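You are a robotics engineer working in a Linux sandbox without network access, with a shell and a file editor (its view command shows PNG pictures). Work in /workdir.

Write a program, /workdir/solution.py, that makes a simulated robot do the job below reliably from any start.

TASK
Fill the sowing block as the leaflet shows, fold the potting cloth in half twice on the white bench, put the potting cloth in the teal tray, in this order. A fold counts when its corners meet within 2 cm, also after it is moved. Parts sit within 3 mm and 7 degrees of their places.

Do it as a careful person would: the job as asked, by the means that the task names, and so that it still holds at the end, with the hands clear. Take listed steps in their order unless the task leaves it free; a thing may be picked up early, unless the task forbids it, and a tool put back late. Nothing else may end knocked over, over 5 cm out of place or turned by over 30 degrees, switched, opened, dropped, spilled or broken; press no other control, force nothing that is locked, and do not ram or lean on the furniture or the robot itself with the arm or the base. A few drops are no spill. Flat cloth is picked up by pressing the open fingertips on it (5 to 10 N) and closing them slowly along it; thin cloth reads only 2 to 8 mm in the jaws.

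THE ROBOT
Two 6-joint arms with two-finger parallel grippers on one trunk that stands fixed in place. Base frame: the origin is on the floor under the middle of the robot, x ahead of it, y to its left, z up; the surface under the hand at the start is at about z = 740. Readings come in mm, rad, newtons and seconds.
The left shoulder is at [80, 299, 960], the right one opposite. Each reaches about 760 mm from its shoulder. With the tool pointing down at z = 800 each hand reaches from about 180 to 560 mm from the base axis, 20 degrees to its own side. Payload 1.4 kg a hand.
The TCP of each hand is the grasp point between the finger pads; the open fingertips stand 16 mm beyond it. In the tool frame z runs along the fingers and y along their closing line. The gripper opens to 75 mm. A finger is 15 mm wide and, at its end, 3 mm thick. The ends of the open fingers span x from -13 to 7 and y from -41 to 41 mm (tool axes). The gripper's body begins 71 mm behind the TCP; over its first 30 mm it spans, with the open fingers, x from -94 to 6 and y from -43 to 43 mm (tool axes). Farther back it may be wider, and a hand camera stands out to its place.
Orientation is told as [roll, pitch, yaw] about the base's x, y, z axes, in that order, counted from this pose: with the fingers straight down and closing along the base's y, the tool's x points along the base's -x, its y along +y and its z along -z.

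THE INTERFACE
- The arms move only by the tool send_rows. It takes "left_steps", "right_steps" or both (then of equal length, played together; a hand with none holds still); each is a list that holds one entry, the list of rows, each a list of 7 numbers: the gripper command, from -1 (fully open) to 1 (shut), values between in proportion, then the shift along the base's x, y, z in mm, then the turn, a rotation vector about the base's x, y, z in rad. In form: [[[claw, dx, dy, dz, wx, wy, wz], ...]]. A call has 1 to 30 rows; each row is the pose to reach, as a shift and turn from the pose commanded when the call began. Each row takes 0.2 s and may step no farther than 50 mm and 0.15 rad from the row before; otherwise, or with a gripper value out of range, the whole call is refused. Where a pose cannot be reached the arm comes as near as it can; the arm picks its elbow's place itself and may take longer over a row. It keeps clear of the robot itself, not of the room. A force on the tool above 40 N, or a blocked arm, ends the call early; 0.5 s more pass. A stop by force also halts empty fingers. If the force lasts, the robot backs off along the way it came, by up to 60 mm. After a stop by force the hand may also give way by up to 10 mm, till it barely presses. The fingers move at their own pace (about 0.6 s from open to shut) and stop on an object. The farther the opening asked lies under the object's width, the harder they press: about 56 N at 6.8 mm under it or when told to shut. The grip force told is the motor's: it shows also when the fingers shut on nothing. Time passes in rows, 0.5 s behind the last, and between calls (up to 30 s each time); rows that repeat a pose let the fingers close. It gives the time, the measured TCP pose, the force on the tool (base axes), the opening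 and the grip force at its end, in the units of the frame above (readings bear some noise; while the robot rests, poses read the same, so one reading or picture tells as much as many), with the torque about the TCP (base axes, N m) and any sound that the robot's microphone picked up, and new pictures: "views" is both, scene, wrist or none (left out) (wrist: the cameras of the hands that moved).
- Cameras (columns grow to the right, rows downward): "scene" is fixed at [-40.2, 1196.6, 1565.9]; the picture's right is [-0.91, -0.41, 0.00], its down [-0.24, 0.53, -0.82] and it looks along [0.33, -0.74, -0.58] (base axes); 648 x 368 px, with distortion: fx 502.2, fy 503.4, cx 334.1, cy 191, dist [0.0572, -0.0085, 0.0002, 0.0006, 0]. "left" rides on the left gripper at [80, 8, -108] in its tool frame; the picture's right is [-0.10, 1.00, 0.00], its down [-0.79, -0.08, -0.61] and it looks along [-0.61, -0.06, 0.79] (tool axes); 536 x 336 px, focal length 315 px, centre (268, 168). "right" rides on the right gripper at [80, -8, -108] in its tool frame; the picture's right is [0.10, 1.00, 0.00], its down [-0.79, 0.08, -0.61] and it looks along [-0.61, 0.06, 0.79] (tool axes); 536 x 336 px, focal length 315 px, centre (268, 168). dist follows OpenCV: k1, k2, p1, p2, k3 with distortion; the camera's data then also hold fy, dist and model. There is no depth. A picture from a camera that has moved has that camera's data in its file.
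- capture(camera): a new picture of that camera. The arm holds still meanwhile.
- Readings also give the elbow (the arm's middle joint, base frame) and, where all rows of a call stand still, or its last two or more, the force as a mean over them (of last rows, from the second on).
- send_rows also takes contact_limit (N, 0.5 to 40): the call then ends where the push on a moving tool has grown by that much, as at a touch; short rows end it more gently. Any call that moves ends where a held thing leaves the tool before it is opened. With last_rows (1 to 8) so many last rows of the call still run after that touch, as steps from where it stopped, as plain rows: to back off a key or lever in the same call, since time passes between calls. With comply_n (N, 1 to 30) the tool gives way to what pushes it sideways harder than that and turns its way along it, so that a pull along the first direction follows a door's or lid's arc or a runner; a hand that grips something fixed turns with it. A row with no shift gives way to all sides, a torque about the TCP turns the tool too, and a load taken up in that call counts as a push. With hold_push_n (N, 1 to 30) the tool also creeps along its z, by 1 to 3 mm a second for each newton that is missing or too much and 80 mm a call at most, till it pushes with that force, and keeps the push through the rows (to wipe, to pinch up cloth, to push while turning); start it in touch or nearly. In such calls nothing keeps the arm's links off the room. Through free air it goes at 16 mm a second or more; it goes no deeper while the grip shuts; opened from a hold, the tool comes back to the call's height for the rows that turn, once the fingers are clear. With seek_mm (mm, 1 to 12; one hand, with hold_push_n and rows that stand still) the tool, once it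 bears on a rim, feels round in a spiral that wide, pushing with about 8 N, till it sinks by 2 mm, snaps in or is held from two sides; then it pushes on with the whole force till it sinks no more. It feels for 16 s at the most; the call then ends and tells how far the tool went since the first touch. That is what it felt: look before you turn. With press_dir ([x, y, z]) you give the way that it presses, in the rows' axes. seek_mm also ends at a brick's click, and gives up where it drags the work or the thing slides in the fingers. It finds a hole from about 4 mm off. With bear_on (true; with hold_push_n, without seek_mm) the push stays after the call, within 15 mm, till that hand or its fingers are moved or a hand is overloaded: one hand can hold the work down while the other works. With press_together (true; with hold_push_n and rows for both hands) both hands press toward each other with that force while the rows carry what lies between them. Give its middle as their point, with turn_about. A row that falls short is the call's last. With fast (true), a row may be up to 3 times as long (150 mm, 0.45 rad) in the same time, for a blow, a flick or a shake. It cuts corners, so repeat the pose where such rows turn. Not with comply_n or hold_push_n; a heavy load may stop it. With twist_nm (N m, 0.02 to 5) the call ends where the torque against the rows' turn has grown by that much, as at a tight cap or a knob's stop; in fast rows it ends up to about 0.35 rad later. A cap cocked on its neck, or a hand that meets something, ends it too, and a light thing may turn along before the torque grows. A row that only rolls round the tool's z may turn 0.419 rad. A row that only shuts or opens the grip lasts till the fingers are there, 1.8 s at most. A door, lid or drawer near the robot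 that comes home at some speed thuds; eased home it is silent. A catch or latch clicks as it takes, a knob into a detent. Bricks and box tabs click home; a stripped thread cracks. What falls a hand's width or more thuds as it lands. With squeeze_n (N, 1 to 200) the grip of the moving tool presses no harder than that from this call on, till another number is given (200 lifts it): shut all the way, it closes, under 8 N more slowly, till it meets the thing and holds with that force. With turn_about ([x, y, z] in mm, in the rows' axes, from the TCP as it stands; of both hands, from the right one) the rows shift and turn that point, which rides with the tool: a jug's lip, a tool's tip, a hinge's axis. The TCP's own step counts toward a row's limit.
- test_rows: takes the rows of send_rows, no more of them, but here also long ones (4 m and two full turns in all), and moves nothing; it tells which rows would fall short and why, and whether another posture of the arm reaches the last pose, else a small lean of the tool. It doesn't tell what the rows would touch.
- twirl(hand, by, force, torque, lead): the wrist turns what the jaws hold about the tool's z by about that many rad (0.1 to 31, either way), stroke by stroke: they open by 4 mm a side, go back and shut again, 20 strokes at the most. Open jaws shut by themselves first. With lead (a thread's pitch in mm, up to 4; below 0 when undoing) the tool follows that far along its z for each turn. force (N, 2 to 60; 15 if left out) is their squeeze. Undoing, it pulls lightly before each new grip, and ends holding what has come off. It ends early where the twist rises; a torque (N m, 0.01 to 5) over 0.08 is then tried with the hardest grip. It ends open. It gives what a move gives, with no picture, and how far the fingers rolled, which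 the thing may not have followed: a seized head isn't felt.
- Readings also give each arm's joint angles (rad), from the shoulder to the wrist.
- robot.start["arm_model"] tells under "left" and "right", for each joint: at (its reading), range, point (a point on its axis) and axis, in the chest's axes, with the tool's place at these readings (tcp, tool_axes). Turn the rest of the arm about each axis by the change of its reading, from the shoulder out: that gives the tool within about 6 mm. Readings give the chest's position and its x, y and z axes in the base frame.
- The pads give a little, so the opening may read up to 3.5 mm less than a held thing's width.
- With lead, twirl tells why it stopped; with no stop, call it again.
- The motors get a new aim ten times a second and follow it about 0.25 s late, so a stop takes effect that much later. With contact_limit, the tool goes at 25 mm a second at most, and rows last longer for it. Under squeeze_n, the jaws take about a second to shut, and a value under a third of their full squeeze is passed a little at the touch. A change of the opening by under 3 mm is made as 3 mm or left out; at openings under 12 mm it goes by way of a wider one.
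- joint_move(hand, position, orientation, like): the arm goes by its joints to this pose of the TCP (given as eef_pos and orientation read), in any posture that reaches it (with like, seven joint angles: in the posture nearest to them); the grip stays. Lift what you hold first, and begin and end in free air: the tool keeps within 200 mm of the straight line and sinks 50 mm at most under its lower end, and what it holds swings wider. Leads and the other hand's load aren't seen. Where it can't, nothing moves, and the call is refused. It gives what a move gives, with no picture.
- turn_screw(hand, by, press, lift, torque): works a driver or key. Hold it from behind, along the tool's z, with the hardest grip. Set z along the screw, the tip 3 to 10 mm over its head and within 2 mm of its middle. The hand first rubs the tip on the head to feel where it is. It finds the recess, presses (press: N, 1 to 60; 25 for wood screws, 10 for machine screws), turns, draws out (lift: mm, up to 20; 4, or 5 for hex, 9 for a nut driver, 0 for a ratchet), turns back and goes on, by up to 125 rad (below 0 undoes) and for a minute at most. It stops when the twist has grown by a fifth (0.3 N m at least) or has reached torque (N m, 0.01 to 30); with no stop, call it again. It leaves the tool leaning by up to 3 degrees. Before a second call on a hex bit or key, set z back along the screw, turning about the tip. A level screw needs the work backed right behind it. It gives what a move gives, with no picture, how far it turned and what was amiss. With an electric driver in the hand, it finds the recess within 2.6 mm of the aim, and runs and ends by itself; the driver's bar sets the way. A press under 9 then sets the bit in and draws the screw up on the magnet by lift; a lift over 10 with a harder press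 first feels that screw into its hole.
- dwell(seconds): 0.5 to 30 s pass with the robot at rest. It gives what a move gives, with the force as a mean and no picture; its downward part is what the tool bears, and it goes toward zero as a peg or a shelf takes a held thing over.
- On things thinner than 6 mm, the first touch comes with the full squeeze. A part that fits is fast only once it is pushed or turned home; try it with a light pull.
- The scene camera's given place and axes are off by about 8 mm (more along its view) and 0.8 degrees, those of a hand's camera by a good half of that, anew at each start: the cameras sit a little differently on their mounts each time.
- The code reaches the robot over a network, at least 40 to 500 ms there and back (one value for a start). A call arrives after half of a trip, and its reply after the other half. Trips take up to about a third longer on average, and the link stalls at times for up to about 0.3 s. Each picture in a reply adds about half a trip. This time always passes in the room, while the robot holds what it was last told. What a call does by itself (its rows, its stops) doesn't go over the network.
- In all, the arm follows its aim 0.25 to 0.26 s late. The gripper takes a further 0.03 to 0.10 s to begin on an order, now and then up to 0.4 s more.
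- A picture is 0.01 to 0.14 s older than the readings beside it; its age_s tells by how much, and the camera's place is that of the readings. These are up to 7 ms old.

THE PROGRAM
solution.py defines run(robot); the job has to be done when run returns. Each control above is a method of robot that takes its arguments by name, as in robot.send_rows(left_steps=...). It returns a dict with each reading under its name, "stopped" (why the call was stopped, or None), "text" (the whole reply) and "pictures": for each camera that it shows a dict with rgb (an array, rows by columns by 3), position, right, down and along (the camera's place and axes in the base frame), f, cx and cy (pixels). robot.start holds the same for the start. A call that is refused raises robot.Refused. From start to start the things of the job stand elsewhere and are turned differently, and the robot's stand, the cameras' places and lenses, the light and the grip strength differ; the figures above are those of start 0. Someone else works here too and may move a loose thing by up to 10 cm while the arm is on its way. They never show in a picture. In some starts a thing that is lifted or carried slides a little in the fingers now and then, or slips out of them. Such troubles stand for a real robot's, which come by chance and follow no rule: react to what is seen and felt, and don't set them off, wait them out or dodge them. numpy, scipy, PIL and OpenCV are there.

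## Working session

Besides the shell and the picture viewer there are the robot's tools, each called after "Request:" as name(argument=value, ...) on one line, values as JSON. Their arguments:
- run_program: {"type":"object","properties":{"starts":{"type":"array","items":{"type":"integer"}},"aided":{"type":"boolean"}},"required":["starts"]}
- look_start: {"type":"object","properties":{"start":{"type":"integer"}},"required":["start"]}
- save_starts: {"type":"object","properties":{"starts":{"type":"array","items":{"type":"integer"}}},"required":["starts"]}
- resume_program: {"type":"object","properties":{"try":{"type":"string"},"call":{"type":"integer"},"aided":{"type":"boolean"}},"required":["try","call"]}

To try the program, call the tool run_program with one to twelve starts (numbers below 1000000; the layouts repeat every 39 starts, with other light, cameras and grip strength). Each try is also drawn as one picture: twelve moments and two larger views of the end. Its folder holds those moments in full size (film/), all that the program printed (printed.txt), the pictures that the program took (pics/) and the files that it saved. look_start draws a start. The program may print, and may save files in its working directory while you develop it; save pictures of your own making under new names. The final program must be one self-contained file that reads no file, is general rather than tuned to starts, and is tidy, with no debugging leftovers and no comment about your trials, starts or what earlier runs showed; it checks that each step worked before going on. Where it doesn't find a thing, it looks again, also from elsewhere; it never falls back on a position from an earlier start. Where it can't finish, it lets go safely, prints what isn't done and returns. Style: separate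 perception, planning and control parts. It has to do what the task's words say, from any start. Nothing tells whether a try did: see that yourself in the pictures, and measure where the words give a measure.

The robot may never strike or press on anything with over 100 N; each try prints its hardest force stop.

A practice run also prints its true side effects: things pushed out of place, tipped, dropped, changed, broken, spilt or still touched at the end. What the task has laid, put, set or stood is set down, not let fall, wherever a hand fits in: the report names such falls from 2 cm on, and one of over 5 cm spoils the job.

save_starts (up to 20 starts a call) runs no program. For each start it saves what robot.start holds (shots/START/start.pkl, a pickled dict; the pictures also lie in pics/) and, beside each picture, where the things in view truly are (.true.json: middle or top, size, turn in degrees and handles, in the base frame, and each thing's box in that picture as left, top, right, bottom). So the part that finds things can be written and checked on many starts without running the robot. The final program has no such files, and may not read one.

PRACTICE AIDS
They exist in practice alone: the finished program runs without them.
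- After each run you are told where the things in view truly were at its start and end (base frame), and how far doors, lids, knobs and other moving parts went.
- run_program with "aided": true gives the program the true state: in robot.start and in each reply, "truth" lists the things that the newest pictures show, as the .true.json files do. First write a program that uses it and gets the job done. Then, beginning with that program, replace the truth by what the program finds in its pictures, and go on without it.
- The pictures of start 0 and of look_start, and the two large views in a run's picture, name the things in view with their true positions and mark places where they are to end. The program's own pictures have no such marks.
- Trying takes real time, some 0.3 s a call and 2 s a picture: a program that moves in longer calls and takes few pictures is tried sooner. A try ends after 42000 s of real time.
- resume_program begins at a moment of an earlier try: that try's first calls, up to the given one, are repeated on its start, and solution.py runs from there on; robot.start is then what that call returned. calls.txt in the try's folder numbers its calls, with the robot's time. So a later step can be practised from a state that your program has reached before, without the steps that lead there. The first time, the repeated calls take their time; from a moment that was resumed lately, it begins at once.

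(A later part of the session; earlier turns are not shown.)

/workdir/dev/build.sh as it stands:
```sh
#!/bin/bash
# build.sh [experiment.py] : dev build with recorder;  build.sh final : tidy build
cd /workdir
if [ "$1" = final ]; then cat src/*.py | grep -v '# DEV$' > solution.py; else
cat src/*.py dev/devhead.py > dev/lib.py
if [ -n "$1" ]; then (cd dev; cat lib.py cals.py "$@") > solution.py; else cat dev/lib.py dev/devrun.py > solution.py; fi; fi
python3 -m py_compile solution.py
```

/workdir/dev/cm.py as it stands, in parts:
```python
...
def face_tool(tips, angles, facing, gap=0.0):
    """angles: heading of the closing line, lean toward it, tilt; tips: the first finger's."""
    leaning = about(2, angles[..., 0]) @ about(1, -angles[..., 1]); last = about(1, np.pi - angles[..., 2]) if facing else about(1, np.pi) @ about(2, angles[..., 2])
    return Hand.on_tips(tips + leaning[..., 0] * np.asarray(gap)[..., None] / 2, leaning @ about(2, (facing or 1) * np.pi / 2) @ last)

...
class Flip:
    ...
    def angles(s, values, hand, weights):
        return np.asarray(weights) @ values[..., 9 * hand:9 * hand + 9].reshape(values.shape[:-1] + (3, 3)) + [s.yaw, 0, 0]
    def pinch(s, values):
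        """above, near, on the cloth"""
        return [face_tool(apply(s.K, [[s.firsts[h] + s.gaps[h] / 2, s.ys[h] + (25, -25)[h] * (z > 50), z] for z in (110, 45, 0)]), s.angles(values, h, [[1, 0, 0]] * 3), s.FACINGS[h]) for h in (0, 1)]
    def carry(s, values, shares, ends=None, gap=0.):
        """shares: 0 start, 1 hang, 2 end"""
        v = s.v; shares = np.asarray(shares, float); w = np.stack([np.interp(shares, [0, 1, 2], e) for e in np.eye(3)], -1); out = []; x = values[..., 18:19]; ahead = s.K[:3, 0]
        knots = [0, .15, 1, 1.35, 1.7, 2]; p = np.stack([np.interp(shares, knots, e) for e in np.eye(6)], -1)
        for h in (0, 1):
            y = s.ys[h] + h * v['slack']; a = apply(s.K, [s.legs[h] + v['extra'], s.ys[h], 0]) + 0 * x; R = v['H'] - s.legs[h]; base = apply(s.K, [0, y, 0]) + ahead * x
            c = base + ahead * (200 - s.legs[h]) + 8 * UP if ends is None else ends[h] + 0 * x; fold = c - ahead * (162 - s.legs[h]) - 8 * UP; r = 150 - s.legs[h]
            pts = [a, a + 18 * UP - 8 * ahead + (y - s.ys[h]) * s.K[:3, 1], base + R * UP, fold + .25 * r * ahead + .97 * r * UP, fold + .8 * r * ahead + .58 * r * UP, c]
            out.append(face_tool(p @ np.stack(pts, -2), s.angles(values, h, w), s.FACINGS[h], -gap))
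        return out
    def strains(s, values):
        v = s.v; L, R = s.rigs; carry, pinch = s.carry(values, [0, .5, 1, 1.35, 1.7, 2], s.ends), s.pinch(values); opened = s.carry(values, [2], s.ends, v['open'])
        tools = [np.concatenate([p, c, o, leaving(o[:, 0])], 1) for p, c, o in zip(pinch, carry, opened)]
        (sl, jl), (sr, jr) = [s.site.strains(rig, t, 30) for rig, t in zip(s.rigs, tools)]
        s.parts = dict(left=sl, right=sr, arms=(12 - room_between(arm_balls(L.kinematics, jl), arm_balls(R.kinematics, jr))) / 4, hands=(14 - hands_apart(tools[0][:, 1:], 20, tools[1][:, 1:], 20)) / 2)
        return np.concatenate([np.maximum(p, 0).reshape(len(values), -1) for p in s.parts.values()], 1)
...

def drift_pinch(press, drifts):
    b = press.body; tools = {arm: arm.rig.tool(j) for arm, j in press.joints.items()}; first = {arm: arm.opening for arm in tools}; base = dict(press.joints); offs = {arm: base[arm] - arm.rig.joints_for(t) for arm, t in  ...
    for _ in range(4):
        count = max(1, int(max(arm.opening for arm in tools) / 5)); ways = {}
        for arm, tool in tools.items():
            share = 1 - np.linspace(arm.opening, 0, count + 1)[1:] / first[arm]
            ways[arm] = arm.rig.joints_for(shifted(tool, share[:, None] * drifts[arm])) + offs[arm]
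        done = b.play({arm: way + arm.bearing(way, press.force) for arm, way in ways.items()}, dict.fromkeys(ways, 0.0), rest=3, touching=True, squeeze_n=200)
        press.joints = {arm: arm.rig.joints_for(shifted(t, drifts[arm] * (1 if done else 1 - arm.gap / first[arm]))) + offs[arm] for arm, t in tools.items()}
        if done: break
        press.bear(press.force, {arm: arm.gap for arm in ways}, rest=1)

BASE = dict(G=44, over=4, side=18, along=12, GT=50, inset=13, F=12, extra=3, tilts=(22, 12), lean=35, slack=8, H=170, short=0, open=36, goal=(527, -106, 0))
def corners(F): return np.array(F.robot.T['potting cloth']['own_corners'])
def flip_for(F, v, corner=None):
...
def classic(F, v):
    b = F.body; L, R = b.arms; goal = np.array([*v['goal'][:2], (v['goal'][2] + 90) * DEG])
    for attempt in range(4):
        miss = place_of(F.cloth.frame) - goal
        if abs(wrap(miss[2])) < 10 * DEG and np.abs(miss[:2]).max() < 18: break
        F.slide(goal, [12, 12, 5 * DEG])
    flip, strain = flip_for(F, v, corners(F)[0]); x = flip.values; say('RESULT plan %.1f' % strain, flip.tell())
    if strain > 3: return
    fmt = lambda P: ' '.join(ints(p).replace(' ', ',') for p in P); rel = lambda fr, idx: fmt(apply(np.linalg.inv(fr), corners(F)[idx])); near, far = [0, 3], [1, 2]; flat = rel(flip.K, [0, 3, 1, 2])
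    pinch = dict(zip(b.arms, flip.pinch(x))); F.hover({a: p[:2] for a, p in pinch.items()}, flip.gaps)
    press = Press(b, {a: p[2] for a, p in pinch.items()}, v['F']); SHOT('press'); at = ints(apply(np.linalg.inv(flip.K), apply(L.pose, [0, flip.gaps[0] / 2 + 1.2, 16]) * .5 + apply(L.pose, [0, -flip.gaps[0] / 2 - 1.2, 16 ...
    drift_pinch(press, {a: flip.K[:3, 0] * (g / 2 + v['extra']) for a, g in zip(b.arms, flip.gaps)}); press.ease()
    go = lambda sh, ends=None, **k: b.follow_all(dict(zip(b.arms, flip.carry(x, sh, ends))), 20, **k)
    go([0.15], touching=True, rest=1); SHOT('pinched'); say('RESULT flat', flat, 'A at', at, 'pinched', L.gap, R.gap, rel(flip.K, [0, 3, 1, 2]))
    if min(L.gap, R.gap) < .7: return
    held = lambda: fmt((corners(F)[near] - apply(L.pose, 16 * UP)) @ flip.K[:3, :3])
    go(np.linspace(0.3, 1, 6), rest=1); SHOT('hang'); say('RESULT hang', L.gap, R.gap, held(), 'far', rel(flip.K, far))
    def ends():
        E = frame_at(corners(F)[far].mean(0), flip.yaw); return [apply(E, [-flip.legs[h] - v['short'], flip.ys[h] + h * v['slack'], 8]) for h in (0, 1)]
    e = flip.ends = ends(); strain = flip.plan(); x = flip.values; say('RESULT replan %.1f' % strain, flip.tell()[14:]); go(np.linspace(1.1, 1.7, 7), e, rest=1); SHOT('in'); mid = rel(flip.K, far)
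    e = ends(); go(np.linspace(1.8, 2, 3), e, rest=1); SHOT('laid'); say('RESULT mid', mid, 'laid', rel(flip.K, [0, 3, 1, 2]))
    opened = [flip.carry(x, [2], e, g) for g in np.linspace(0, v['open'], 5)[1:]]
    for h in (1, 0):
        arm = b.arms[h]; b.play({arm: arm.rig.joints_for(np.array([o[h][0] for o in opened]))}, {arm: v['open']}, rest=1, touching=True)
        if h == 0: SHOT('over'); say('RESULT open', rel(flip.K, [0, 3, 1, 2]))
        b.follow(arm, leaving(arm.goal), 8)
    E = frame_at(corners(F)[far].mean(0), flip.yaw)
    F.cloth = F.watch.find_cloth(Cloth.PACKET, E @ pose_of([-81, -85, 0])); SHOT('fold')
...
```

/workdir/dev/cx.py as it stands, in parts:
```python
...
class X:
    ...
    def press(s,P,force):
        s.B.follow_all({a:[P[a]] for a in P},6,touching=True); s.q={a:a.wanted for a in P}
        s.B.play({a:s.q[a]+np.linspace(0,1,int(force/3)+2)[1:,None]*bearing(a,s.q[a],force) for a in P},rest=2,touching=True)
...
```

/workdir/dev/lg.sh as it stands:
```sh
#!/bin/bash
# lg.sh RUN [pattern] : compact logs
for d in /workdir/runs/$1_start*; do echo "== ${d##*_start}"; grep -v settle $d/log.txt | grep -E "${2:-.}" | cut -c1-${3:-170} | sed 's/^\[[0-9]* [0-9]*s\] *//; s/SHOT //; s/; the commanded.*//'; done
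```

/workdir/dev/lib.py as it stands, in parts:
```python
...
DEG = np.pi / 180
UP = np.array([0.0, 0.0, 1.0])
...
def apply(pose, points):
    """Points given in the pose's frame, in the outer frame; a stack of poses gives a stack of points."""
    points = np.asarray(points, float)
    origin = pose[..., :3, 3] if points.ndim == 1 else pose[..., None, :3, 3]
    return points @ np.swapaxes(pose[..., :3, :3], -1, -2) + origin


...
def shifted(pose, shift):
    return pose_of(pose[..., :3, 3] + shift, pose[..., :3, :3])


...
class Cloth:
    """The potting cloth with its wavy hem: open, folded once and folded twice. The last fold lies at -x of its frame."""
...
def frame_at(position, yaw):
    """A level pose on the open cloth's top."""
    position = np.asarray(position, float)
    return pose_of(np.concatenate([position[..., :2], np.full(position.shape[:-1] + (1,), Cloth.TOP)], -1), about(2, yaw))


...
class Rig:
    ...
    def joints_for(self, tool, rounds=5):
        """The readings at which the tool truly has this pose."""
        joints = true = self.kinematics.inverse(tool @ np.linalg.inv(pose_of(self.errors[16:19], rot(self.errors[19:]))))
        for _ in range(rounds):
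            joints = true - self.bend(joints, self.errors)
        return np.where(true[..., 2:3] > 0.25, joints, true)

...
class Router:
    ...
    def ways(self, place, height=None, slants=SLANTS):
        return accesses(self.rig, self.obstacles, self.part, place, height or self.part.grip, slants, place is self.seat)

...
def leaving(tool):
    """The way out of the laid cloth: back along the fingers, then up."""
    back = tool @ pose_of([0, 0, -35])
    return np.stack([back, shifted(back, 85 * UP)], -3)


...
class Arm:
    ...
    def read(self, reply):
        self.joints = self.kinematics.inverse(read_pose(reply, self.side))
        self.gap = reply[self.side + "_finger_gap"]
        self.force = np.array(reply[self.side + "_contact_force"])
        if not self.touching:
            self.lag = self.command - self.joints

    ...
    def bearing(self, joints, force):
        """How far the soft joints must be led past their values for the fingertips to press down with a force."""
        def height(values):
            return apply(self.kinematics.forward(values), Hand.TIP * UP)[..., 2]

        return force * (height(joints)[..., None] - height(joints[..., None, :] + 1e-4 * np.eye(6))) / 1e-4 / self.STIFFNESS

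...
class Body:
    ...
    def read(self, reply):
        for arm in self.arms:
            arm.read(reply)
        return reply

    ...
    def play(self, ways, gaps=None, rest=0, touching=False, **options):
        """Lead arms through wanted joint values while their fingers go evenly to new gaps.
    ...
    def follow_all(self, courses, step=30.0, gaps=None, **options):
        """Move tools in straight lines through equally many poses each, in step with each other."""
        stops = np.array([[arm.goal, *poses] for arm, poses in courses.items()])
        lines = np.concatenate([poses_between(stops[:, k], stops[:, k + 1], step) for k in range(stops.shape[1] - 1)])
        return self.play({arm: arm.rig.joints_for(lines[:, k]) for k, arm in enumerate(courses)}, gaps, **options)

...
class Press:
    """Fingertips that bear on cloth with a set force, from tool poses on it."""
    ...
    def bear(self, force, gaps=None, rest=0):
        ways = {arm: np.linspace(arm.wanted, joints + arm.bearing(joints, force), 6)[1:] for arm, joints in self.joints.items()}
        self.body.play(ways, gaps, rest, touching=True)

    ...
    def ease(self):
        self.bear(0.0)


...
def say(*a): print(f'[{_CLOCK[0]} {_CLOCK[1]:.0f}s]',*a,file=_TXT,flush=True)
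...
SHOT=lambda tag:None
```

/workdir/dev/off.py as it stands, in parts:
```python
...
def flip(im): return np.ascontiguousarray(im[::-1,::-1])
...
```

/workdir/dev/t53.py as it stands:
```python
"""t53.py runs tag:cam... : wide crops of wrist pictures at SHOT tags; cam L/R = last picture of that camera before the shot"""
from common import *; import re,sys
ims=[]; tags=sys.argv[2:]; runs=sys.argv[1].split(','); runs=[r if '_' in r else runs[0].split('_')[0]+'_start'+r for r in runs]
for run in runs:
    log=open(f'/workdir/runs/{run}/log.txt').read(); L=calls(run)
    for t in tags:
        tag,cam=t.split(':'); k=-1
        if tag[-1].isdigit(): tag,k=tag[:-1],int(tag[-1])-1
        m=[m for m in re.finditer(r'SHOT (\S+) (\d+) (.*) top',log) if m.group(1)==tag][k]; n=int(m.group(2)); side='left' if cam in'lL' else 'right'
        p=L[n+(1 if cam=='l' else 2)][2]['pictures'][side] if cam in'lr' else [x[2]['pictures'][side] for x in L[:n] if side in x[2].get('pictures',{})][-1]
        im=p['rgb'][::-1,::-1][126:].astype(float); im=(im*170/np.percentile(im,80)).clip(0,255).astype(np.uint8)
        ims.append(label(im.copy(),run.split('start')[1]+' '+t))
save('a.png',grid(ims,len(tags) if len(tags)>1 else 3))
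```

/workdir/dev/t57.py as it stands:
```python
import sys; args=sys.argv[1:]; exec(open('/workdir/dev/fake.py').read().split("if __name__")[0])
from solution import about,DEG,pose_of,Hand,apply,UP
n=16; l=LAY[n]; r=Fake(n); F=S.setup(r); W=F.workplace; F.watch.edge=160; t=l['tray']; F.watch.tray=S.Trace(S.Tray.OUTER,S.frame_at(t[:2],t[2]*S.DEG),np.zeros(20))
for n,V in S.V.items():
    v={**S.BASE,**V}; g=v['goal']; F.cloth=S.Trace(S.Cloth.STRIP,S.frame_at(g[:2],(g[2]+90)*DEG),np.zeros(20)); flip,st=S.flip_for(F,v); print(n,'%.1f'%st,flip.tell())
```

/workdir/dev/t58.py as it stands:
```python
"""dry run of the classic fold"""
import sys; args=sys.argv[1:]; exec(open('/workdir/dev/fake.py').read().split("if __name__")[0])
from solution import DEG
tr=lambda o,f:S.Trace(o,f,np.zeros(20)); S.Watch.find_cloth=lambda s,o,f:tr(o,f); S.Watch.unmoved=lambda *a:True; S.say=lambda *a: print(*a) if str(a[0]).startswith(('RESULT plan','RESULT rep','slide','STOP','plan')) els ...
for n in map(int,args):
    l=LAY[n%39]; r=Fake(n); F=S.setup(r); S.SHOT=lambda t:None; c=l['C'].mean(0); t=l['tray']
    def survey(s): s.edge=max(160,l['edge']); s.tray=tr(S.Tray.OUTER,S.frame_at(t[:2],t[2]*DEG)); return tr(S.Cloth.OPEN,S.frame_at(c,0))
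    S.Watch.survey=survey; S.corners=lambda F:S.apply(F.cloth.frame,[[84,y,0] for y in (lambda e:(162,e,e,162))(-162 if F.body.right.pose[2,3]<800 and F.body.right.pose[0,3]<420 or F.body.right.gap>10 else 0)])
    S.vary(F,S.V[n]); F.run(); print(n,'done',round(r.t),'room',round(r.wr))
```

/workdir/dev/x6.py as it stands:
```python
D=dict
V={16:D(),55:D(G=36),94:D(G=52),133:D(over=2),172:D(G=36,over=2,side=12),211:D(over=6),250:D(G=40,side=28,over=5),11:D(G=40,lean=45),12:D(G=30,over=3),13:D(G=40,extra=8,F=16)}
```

```bash
cd /workdir; dev/lg.sh 053 'RESULT (seen|flat|hang|mid|open|FAIL)|STOP' 170; python3 dev/t53.py 053_start16,94,172,133 press:l pinched:l laid:l over:l
```

```text
== 11
RESULT seen -2 -1 0
RESULT flat 0,0,0 5,-5,2 323,-8,0 327,-6,2 A at 4 -18 4 pinched 2.1 3.1 1,-7,0 42,-8,13 320,-13,0 318,-7,1
RESULT hang 2.1 3.1 -38,-97,-123 0,12,-8 far 113,-4,0 101,15,0
RESULT mid 113,-4,0 101,15,0 laid -53,-100,20 56,-5,8 113,-4,0 102,15,0
RESULT open -53,-100,20 49,-5,34 112,-3,0 100,19,0
== 12
RESULT seen -3 1 0
RESULT flat 0,0,0 5,-4,2 323,-9,0 328,-8,2 A at 5 -19 4 pinched 2.5 3.2 -2,-8,0 26,-7,3 321,-9,0 322,-7,1
RESULT hang 2.5 3.2 -39,-105,-129 -6,11,-18 far 125,-8,0 116,2,0
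RESULT mid 125,-8,0 116,2,0 laid -45,-70,13 69,-14,4 124,-8,0 115,3,0
RESULT open -48,-67,12 65,-16,18 123,-9,0 115,1,1
== 13
RESULT seen -2 0 0
RESULT flat 0,0,0 7,-5,2 320,-8,0 325,-7,2 A at 2 -17 1 pinched 2.5 4.3 2,-10,0 44,-15,5 324,-9,0 311,4,0
RESULT hang 2.5 4.3 -33,-103,-129 -4,5,-16 far 121,-2,0 109,11,0
RESULT mid 122,-2,0 110,11,0 laid -61,-86,3 60,-14,5 121,-2,0 109,11,0
RESULT open -64,-81,0 46,-3,12 123,-3,0 111,10,0
== 133
RESULT seen -4 -3 0
RESULT flat 0,0,0 6,-5,2 324,-9,0 328,-8,2 A at 3 -18 3 pinched 2.2 3.0 8,-8,0 42,-10,20 319,-8,0 316,-3,1
RESULT hang 2.2 3.0 -41,-89,-118 0,9,0 far 114,-1,0 107,8,0
RESULT mid 114,-1,0 107,8,0 laid -68,-106,5 63,-8,13 115,-1,0 108,8,0
RESULT open -69,-108,1 45,-6,23 112,1,0 105,11,1
== 16
RESULT seen -2 -1 0
RESULT flat 0,0,0 7,-4,2 324,-7,0 329,-7,2 A at 5 -16 4 pinched 2.4 4.3 1,-28,0 40,-13,4 320,-4,0 295,15,0
RESULT hang 2.4 4.3 -36,-97,-124 -9,6,-14 far 127,-23,0 102,-4,0
RESULT mid 127,-23,0 103,-4,0 laid -59,-109,22 54,-33,15 126,-22,0 101,-3,0
RESULT open -66,-113,22 60,-23,29 123,-23,0 98,-5,0
== 172
RESULT seen -1 -2 0
RESULT flat 0,0,0 6,-5,2 323,-8,0 327,-6,2 A at 5 -12 3 pinched 3.0 4.2 38,1,15 37,-7,21 325,-18,0 328,-18,2
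RESULT hang 3.0 4.2 -1,14,-7 0,7,-2 far 116,-2,0 118,-1,2
RESULT mid 116,-2,0 119,-1,2 laid 74,-4,11 77,-10,16 117,-2,0 119,-2,2
RESULT open 57,3,11 70,-7,23 114,-1,0 116,0,2
== 211
RESULT seen -2 -2 0
RESULT flat 0,0,0 8,-6,2 322,-4,0 329,-4,2 A at 7 -18 4 pinched 2.7 3.4 -2,-16,0 44,-15,5 313,-7,0 302,1,1
RESULT hang 2.7 3.4 -40,-86,-108 -7,4,-16 far 125,-2,0 115,5,1
RESULT mid 125,-2,0 116,5,1 laid -46,-77,12 58,-16,10 120,1,0 110,8,1
RESULT open -50,-73,7 45,-21,8 120,1,0 110,7,1
== 250
RESULT seen -2 -1 0
RESULT flat 0,0,0 7,-6,2 324,-7,0 329,-6,2 A at 7 -26 3 pinched 2.3 5.1 3,-15,0 44,-7,20 323,-15,0 326,-17,1
RESULT hang 2.3 5.1 -36,-96,-124 1,21,-1 far 127,-16,0 128,-16,2
RESULT mid 127,-16,0 128,-16,2 laid -52,-122,0 77,-29,18 127,-16,0 128,-16,2
RESULT open -52,-118,0 74,-28,32 126,-13,0 127,-13,2
== 55
RESULT seen -3 -1 0
RESULT flat 0,0,0 7,-5,2 324,-7,0 328,-6,2 A at 4 -19 3 pinched 2.0 9.0 6,-8,0 40,-6,17 327,-9,0 330,-9,2
RESULT hang 2.0 9.0 -52,-103,-133 0,13,-5 far 120,-10,0 120,-9,2
RESULT mid 120,-10,0 121,-9,2 laid -58,-118,0 77,-19,8 119,-11,0 120,-9,2
RESULT open -59,-120,0 64,-15,19 117,-9,0 118,-7,2
== 94
RESULT seen -2 -2 0
RESULT flat 0,0,0 4,-7,2 324,-11,0 327,-9,2 A at 5 -16 4 pinched 3.5 4.8 46,-1,0 36,-18,12 323,-10,0 325,-9,2
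RESULT hang 3.5 4.8 -6,18,-22 -17,0,-8 far 118,-4,0 119,-3,2
RESULT mid 118,-4,0 119,-2,2 laid 43,-9,4 45,-23,19 119,-5,0 120,-3,2
RESULT open 40,-3,5 37,-17,15 116,-4,0 118,-3,2
```

View /workdir/view/a.png

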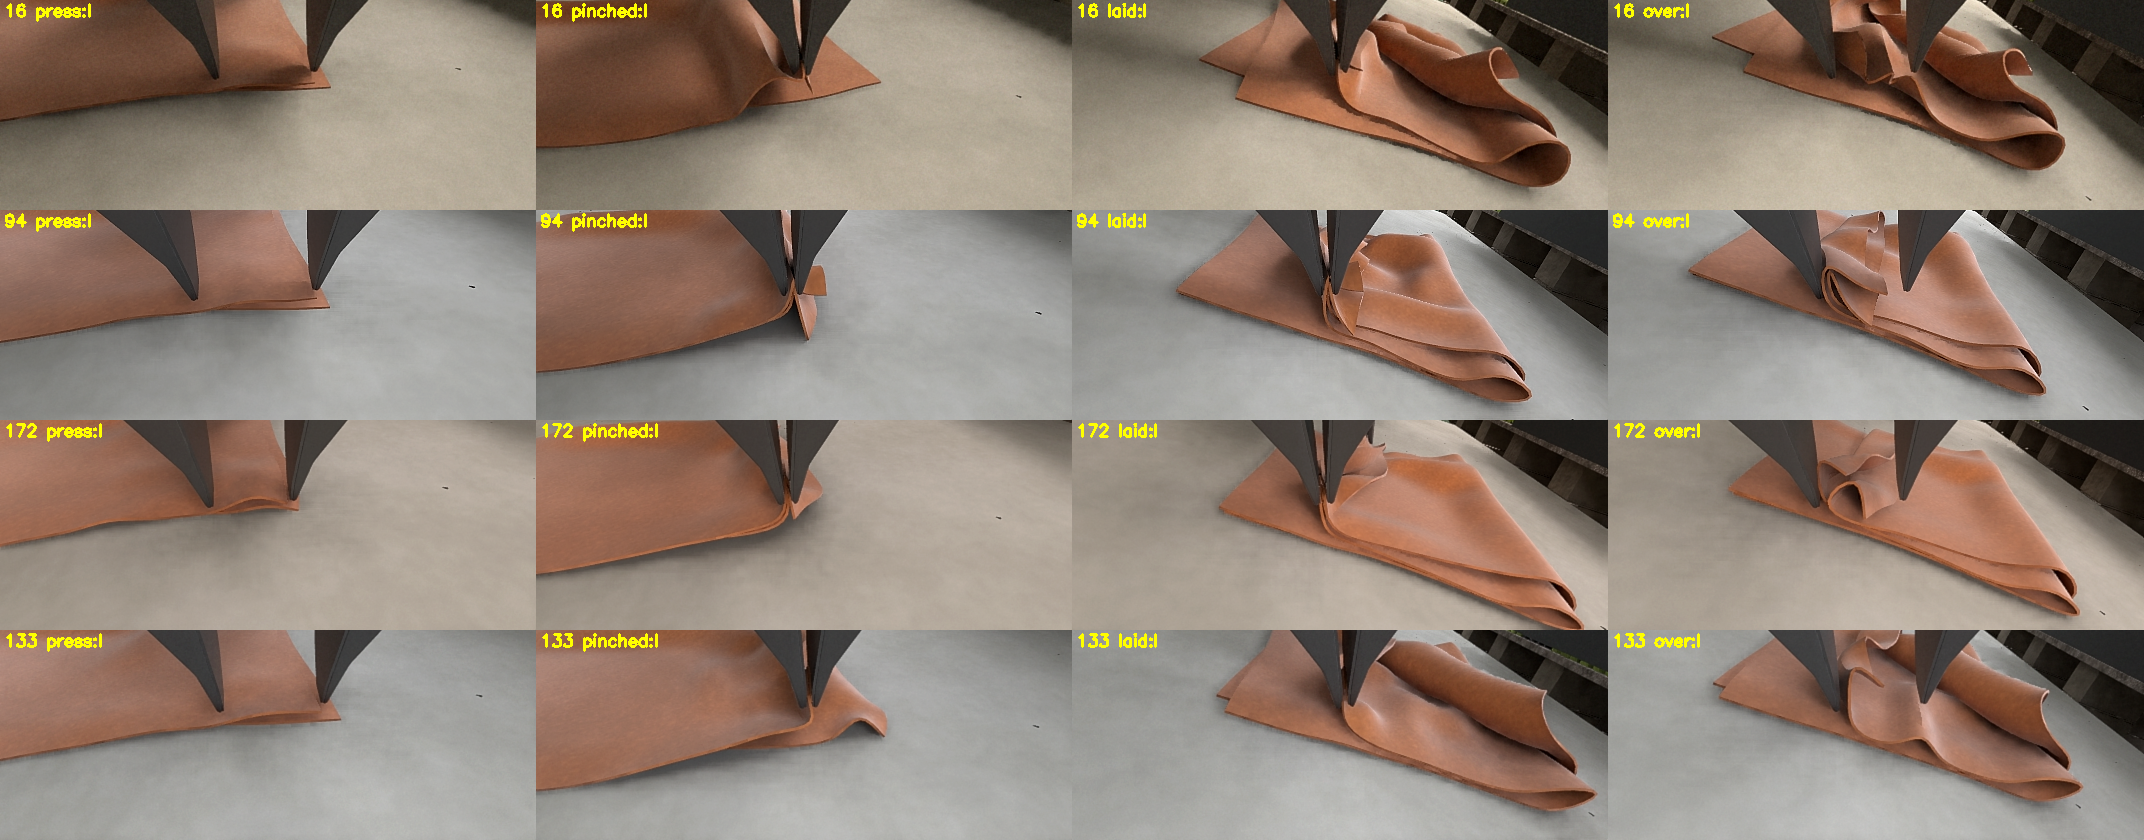

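```bash
cd /workdir/dev
python3 - <<'E'
s=open('cm.py').read()
a=s.index('    def pinch(s, values):'); b=s.index('    def carry(')
s=s[:a]+'''    def closing(s, values, h, gaps):
        gaps = np.asarray(gaps, float); an = s.angles(values, h, [[1, 0, 0]] * len(gaps)); an[..., 1] += np.arctan((s.v['d'], s.v['dT'])[h] / np.maximum(gaps, s.v['gmin']))
        return face_tool(apply(s.K, np.c_[s.legs[h] + s.v['extra'] * (1 - gaps / s.gaps[h]), s.ys[h] + 0 * gaps, 2 + 0 * gaps]), an, s.FACINGS[h], -gaps)
    def pinch(s, values):
        """above, near, on the cloth"""
        return [shifted(s.closing(values, h, [s.gaps[h]] * 3), np.outer([110, 45, 0], UP) + np.outer([25, 0, 0], s.K[:3, 1]) * (1 - 2 * h)) for h in (0, 1)]
    def release(s, values, ends):
        """4 opening, swept, up"""
        v = s.v; out = []; k = np.array([.25, .5, .75, 1, 1, 1])
        for h, c in enumerate(s.carry(values, [2], ends)):
            an = s.angles(values, h, [[0, 0, 1]] * 6); an[..., 1] += k * (-v['lean2'] * DEG - an[..., 1]); tip = apply(c, 16 * UP) * [1, 1, 0] + (Cloth.TOP + 8) * UP
            tips = tip + np.outer(k * (v['hz'] - 8) + [0, 0, 0, 0, 0, 80], UP) + np.outer(k * v['front'] + np.array([0, 0, 0, 0, 1, 1]) * v['sweep'], s.K[:3, 0])
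            out.append(face_tool(tips, an, s.FACINGS[h], -k * v['open']))
        return out
'''+s[b:]
s=s.replace("opened = s.carry(values, [2], s.ends, v['open'])","opened = s.release(values, s.ends)").replace("np.concatenate([p, c, o, leaving(o[:, 0])], 1)","np.concatenate([p, c, o[:, 3:]], 1)")
s=s.replace("            out.append(face_tool(p @ np.stack(pts, -2), s.angles(values, h, w), s.FACINGS[h], -gap))","            an = s.angles(values, h, w); an[..., 1] += w[:, 0] * np.arctan((v['d'], v['dT'])[h] / v['gmin']); out.append(face_tool(p @ np.stack(pts, -2), an, s.FACINGS[h], -gap))")
a=s.index('def drift_pinch'); b=s.index('def corners(')
s=s[:a]+'''def drift_pinch(press, tools, ends):
    b = press.body
    for _ in range(4):
        count = max(1, int(max(arm.opening - ends[arm] for arm in tools) / 4)); ways = {arm: arm.rig.joints_for(f(np.linspace(arm.opening, ends[arm], count + 1)[1:])) for arm, f in tools.items()}
        done = b.play({arm: way + arm.bearing(way, press.force) for arm, way in ways.items()}, ends, rest=3, touching=True, squeeze_n=200)
        press.joints = {arm: arm.rig.joints_for(f([ends[arm] if done else arm.gap]))[0] for arm, f in tools.items()}
        if done: break
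        press.bear(press.force, {arm: arm.gap for arm in ways}, rest=1)

BASE = dict(G=46, over=-4, d=2.5, dT=0, gmin=12, side=14, along=10, GT=46, inset=13, F=12, extra=3, tilts=(22, 12), lean=30, slack=8, H=170, short=0, open=28, lean2=10, hz=9, front=10, sweep=60, goal=(527, -106, 0))
'''+s[b:]
a=s.index("    press = Press(b,"); b=s.index("    go = lambda")
s=s[:a]+'''    press = Press(b, {a: p[2] for a, p in pinch.items()}, v['F']); SHOT('press')
    def tips():
        t = apply(np.linalg.inv(flip.K), apply(L.pose, [[5.9, k * (L.gap / 2 + 1.2), 16] for k in (1, -1)])); t = t[np.argsort(t[:, 0])]; return 'A %.1f,%.1f,%.1f B %.1f,%.1f' % (*t[0], t[1, 0], t[1, 2])
    tools = {a: (lambda g, h=h: flip.closing(x, h, g)) for h, a in enumerate(b.arms)}; at = tips()
    drift_pinch(press, tools, {a: g - 18. for a, g in zip(b.arms, flip.gaps)}); SHOT('beak'); say('RESULT press', at, '|', tips(), rel(flip.K, [0, 3, 1, 2]))
    drift_pinch(press, tools, dict.fromkeys(b.arms, 0.)); press.ease()
'''+s[b:]
s=s.replace("'A at', at, 'pinched'","'pinched'")
a=s.index("    opened = [flip.carry"); b=s.index("    E = frame_at(corners(F)[far].mean(0), flip.yaw)\n    F.cloth")
s=s[:a]+'''    out = dict(zip(b.arms, flip.release(x, e)))
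    b.play({a: a.rig.joints_for(o[:4]) for a, o in out.items()}, dict.fromkeys(b.arms, v['open']), rest=1, touching=True); SHOT('over'); opened = rel(flip.K, near)
    b.follow_all({a: o[4:5] for a, o in out.items()}, 8, touching=True, rest=1); SHOT('push'); say('RESULT open', opened, 'swept', rel(flip.K, [0, 3, 1, 2]))
    b.follow_all({a: o[5:] for a, o in out.items()}, 15)
'''+s[b:]
open('cm.py','w').write(s)
open('x6.py','w').write('''D=dict
V={16:D(),55:D(d=1.5,hz=12),94:D(d=3.5,lean2=20,hz=7),133:D(G=40,d=2.5,open=20),172:D(G=36,over=2,d=2,side=12,open=24,lean2=0),211:D(over=2,G=40,d=2,hz=7),250:D(G=40,d=3.2,F=16,extra=6,open=36,hz=14,lean2=0),11:D(G=52,d=2.5,open=36,sweep=75),12:D(G=40,d=1.8,F=18,lean2=25,hz=7,open=20),13:D(G=46,d=3,gmin=20,extra=8,hz=11)}
''')
E
cd ..; dev/build.sh cw.py cm.py x6.py; cd dev; python3 t57.py | head -3; python3 t58.py 16
```

```text
16 0.5 0 0 29 2 -4 26 7 -29 31 0 0 14 -3 -8 16 0 -30 13 -102 
55 0.5 0 0 28 3 -9 26 7 -29 31 0 0 14 -2 -3 16 0 -30 13 -104 
94 0.7 0 0 30 2 -5 26 11 -30 33 0 0 13 -3 -7 16 0 -30 13 -119 
plan 0.2 [308, -75, 1, 13, 12, 13, 12, 0, 0, 13, 1, 19, 20]
slide 1 0.1 [ 526.53 -106.22   88.55  -31.12  -63.04  -12.36    2.02   32.52]
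RESULT plan 0.5 0 0 28 2 -4 26 7 -29 31 0 0 14 -2 -9 16 0 -30 13 -107 
CLOSE 39 6 13 10 |RESULT replan 1.3  20 -30 41 0 0 14 -2 -9 16 -7 -27 18 -107 left[11, 2]=1.3 right[11, 2]=0.8
16 done 107 room 10
```

```bash
cd /workdir; sed -i 's/gmin=12, side=14/gmin=12, side=17/' dev/cm.py; sed -i 's/side=12,/side=14,/' dev/x6.py; dev/build.sh cw.py cm.py x6.py
```

```text
(no output)
```

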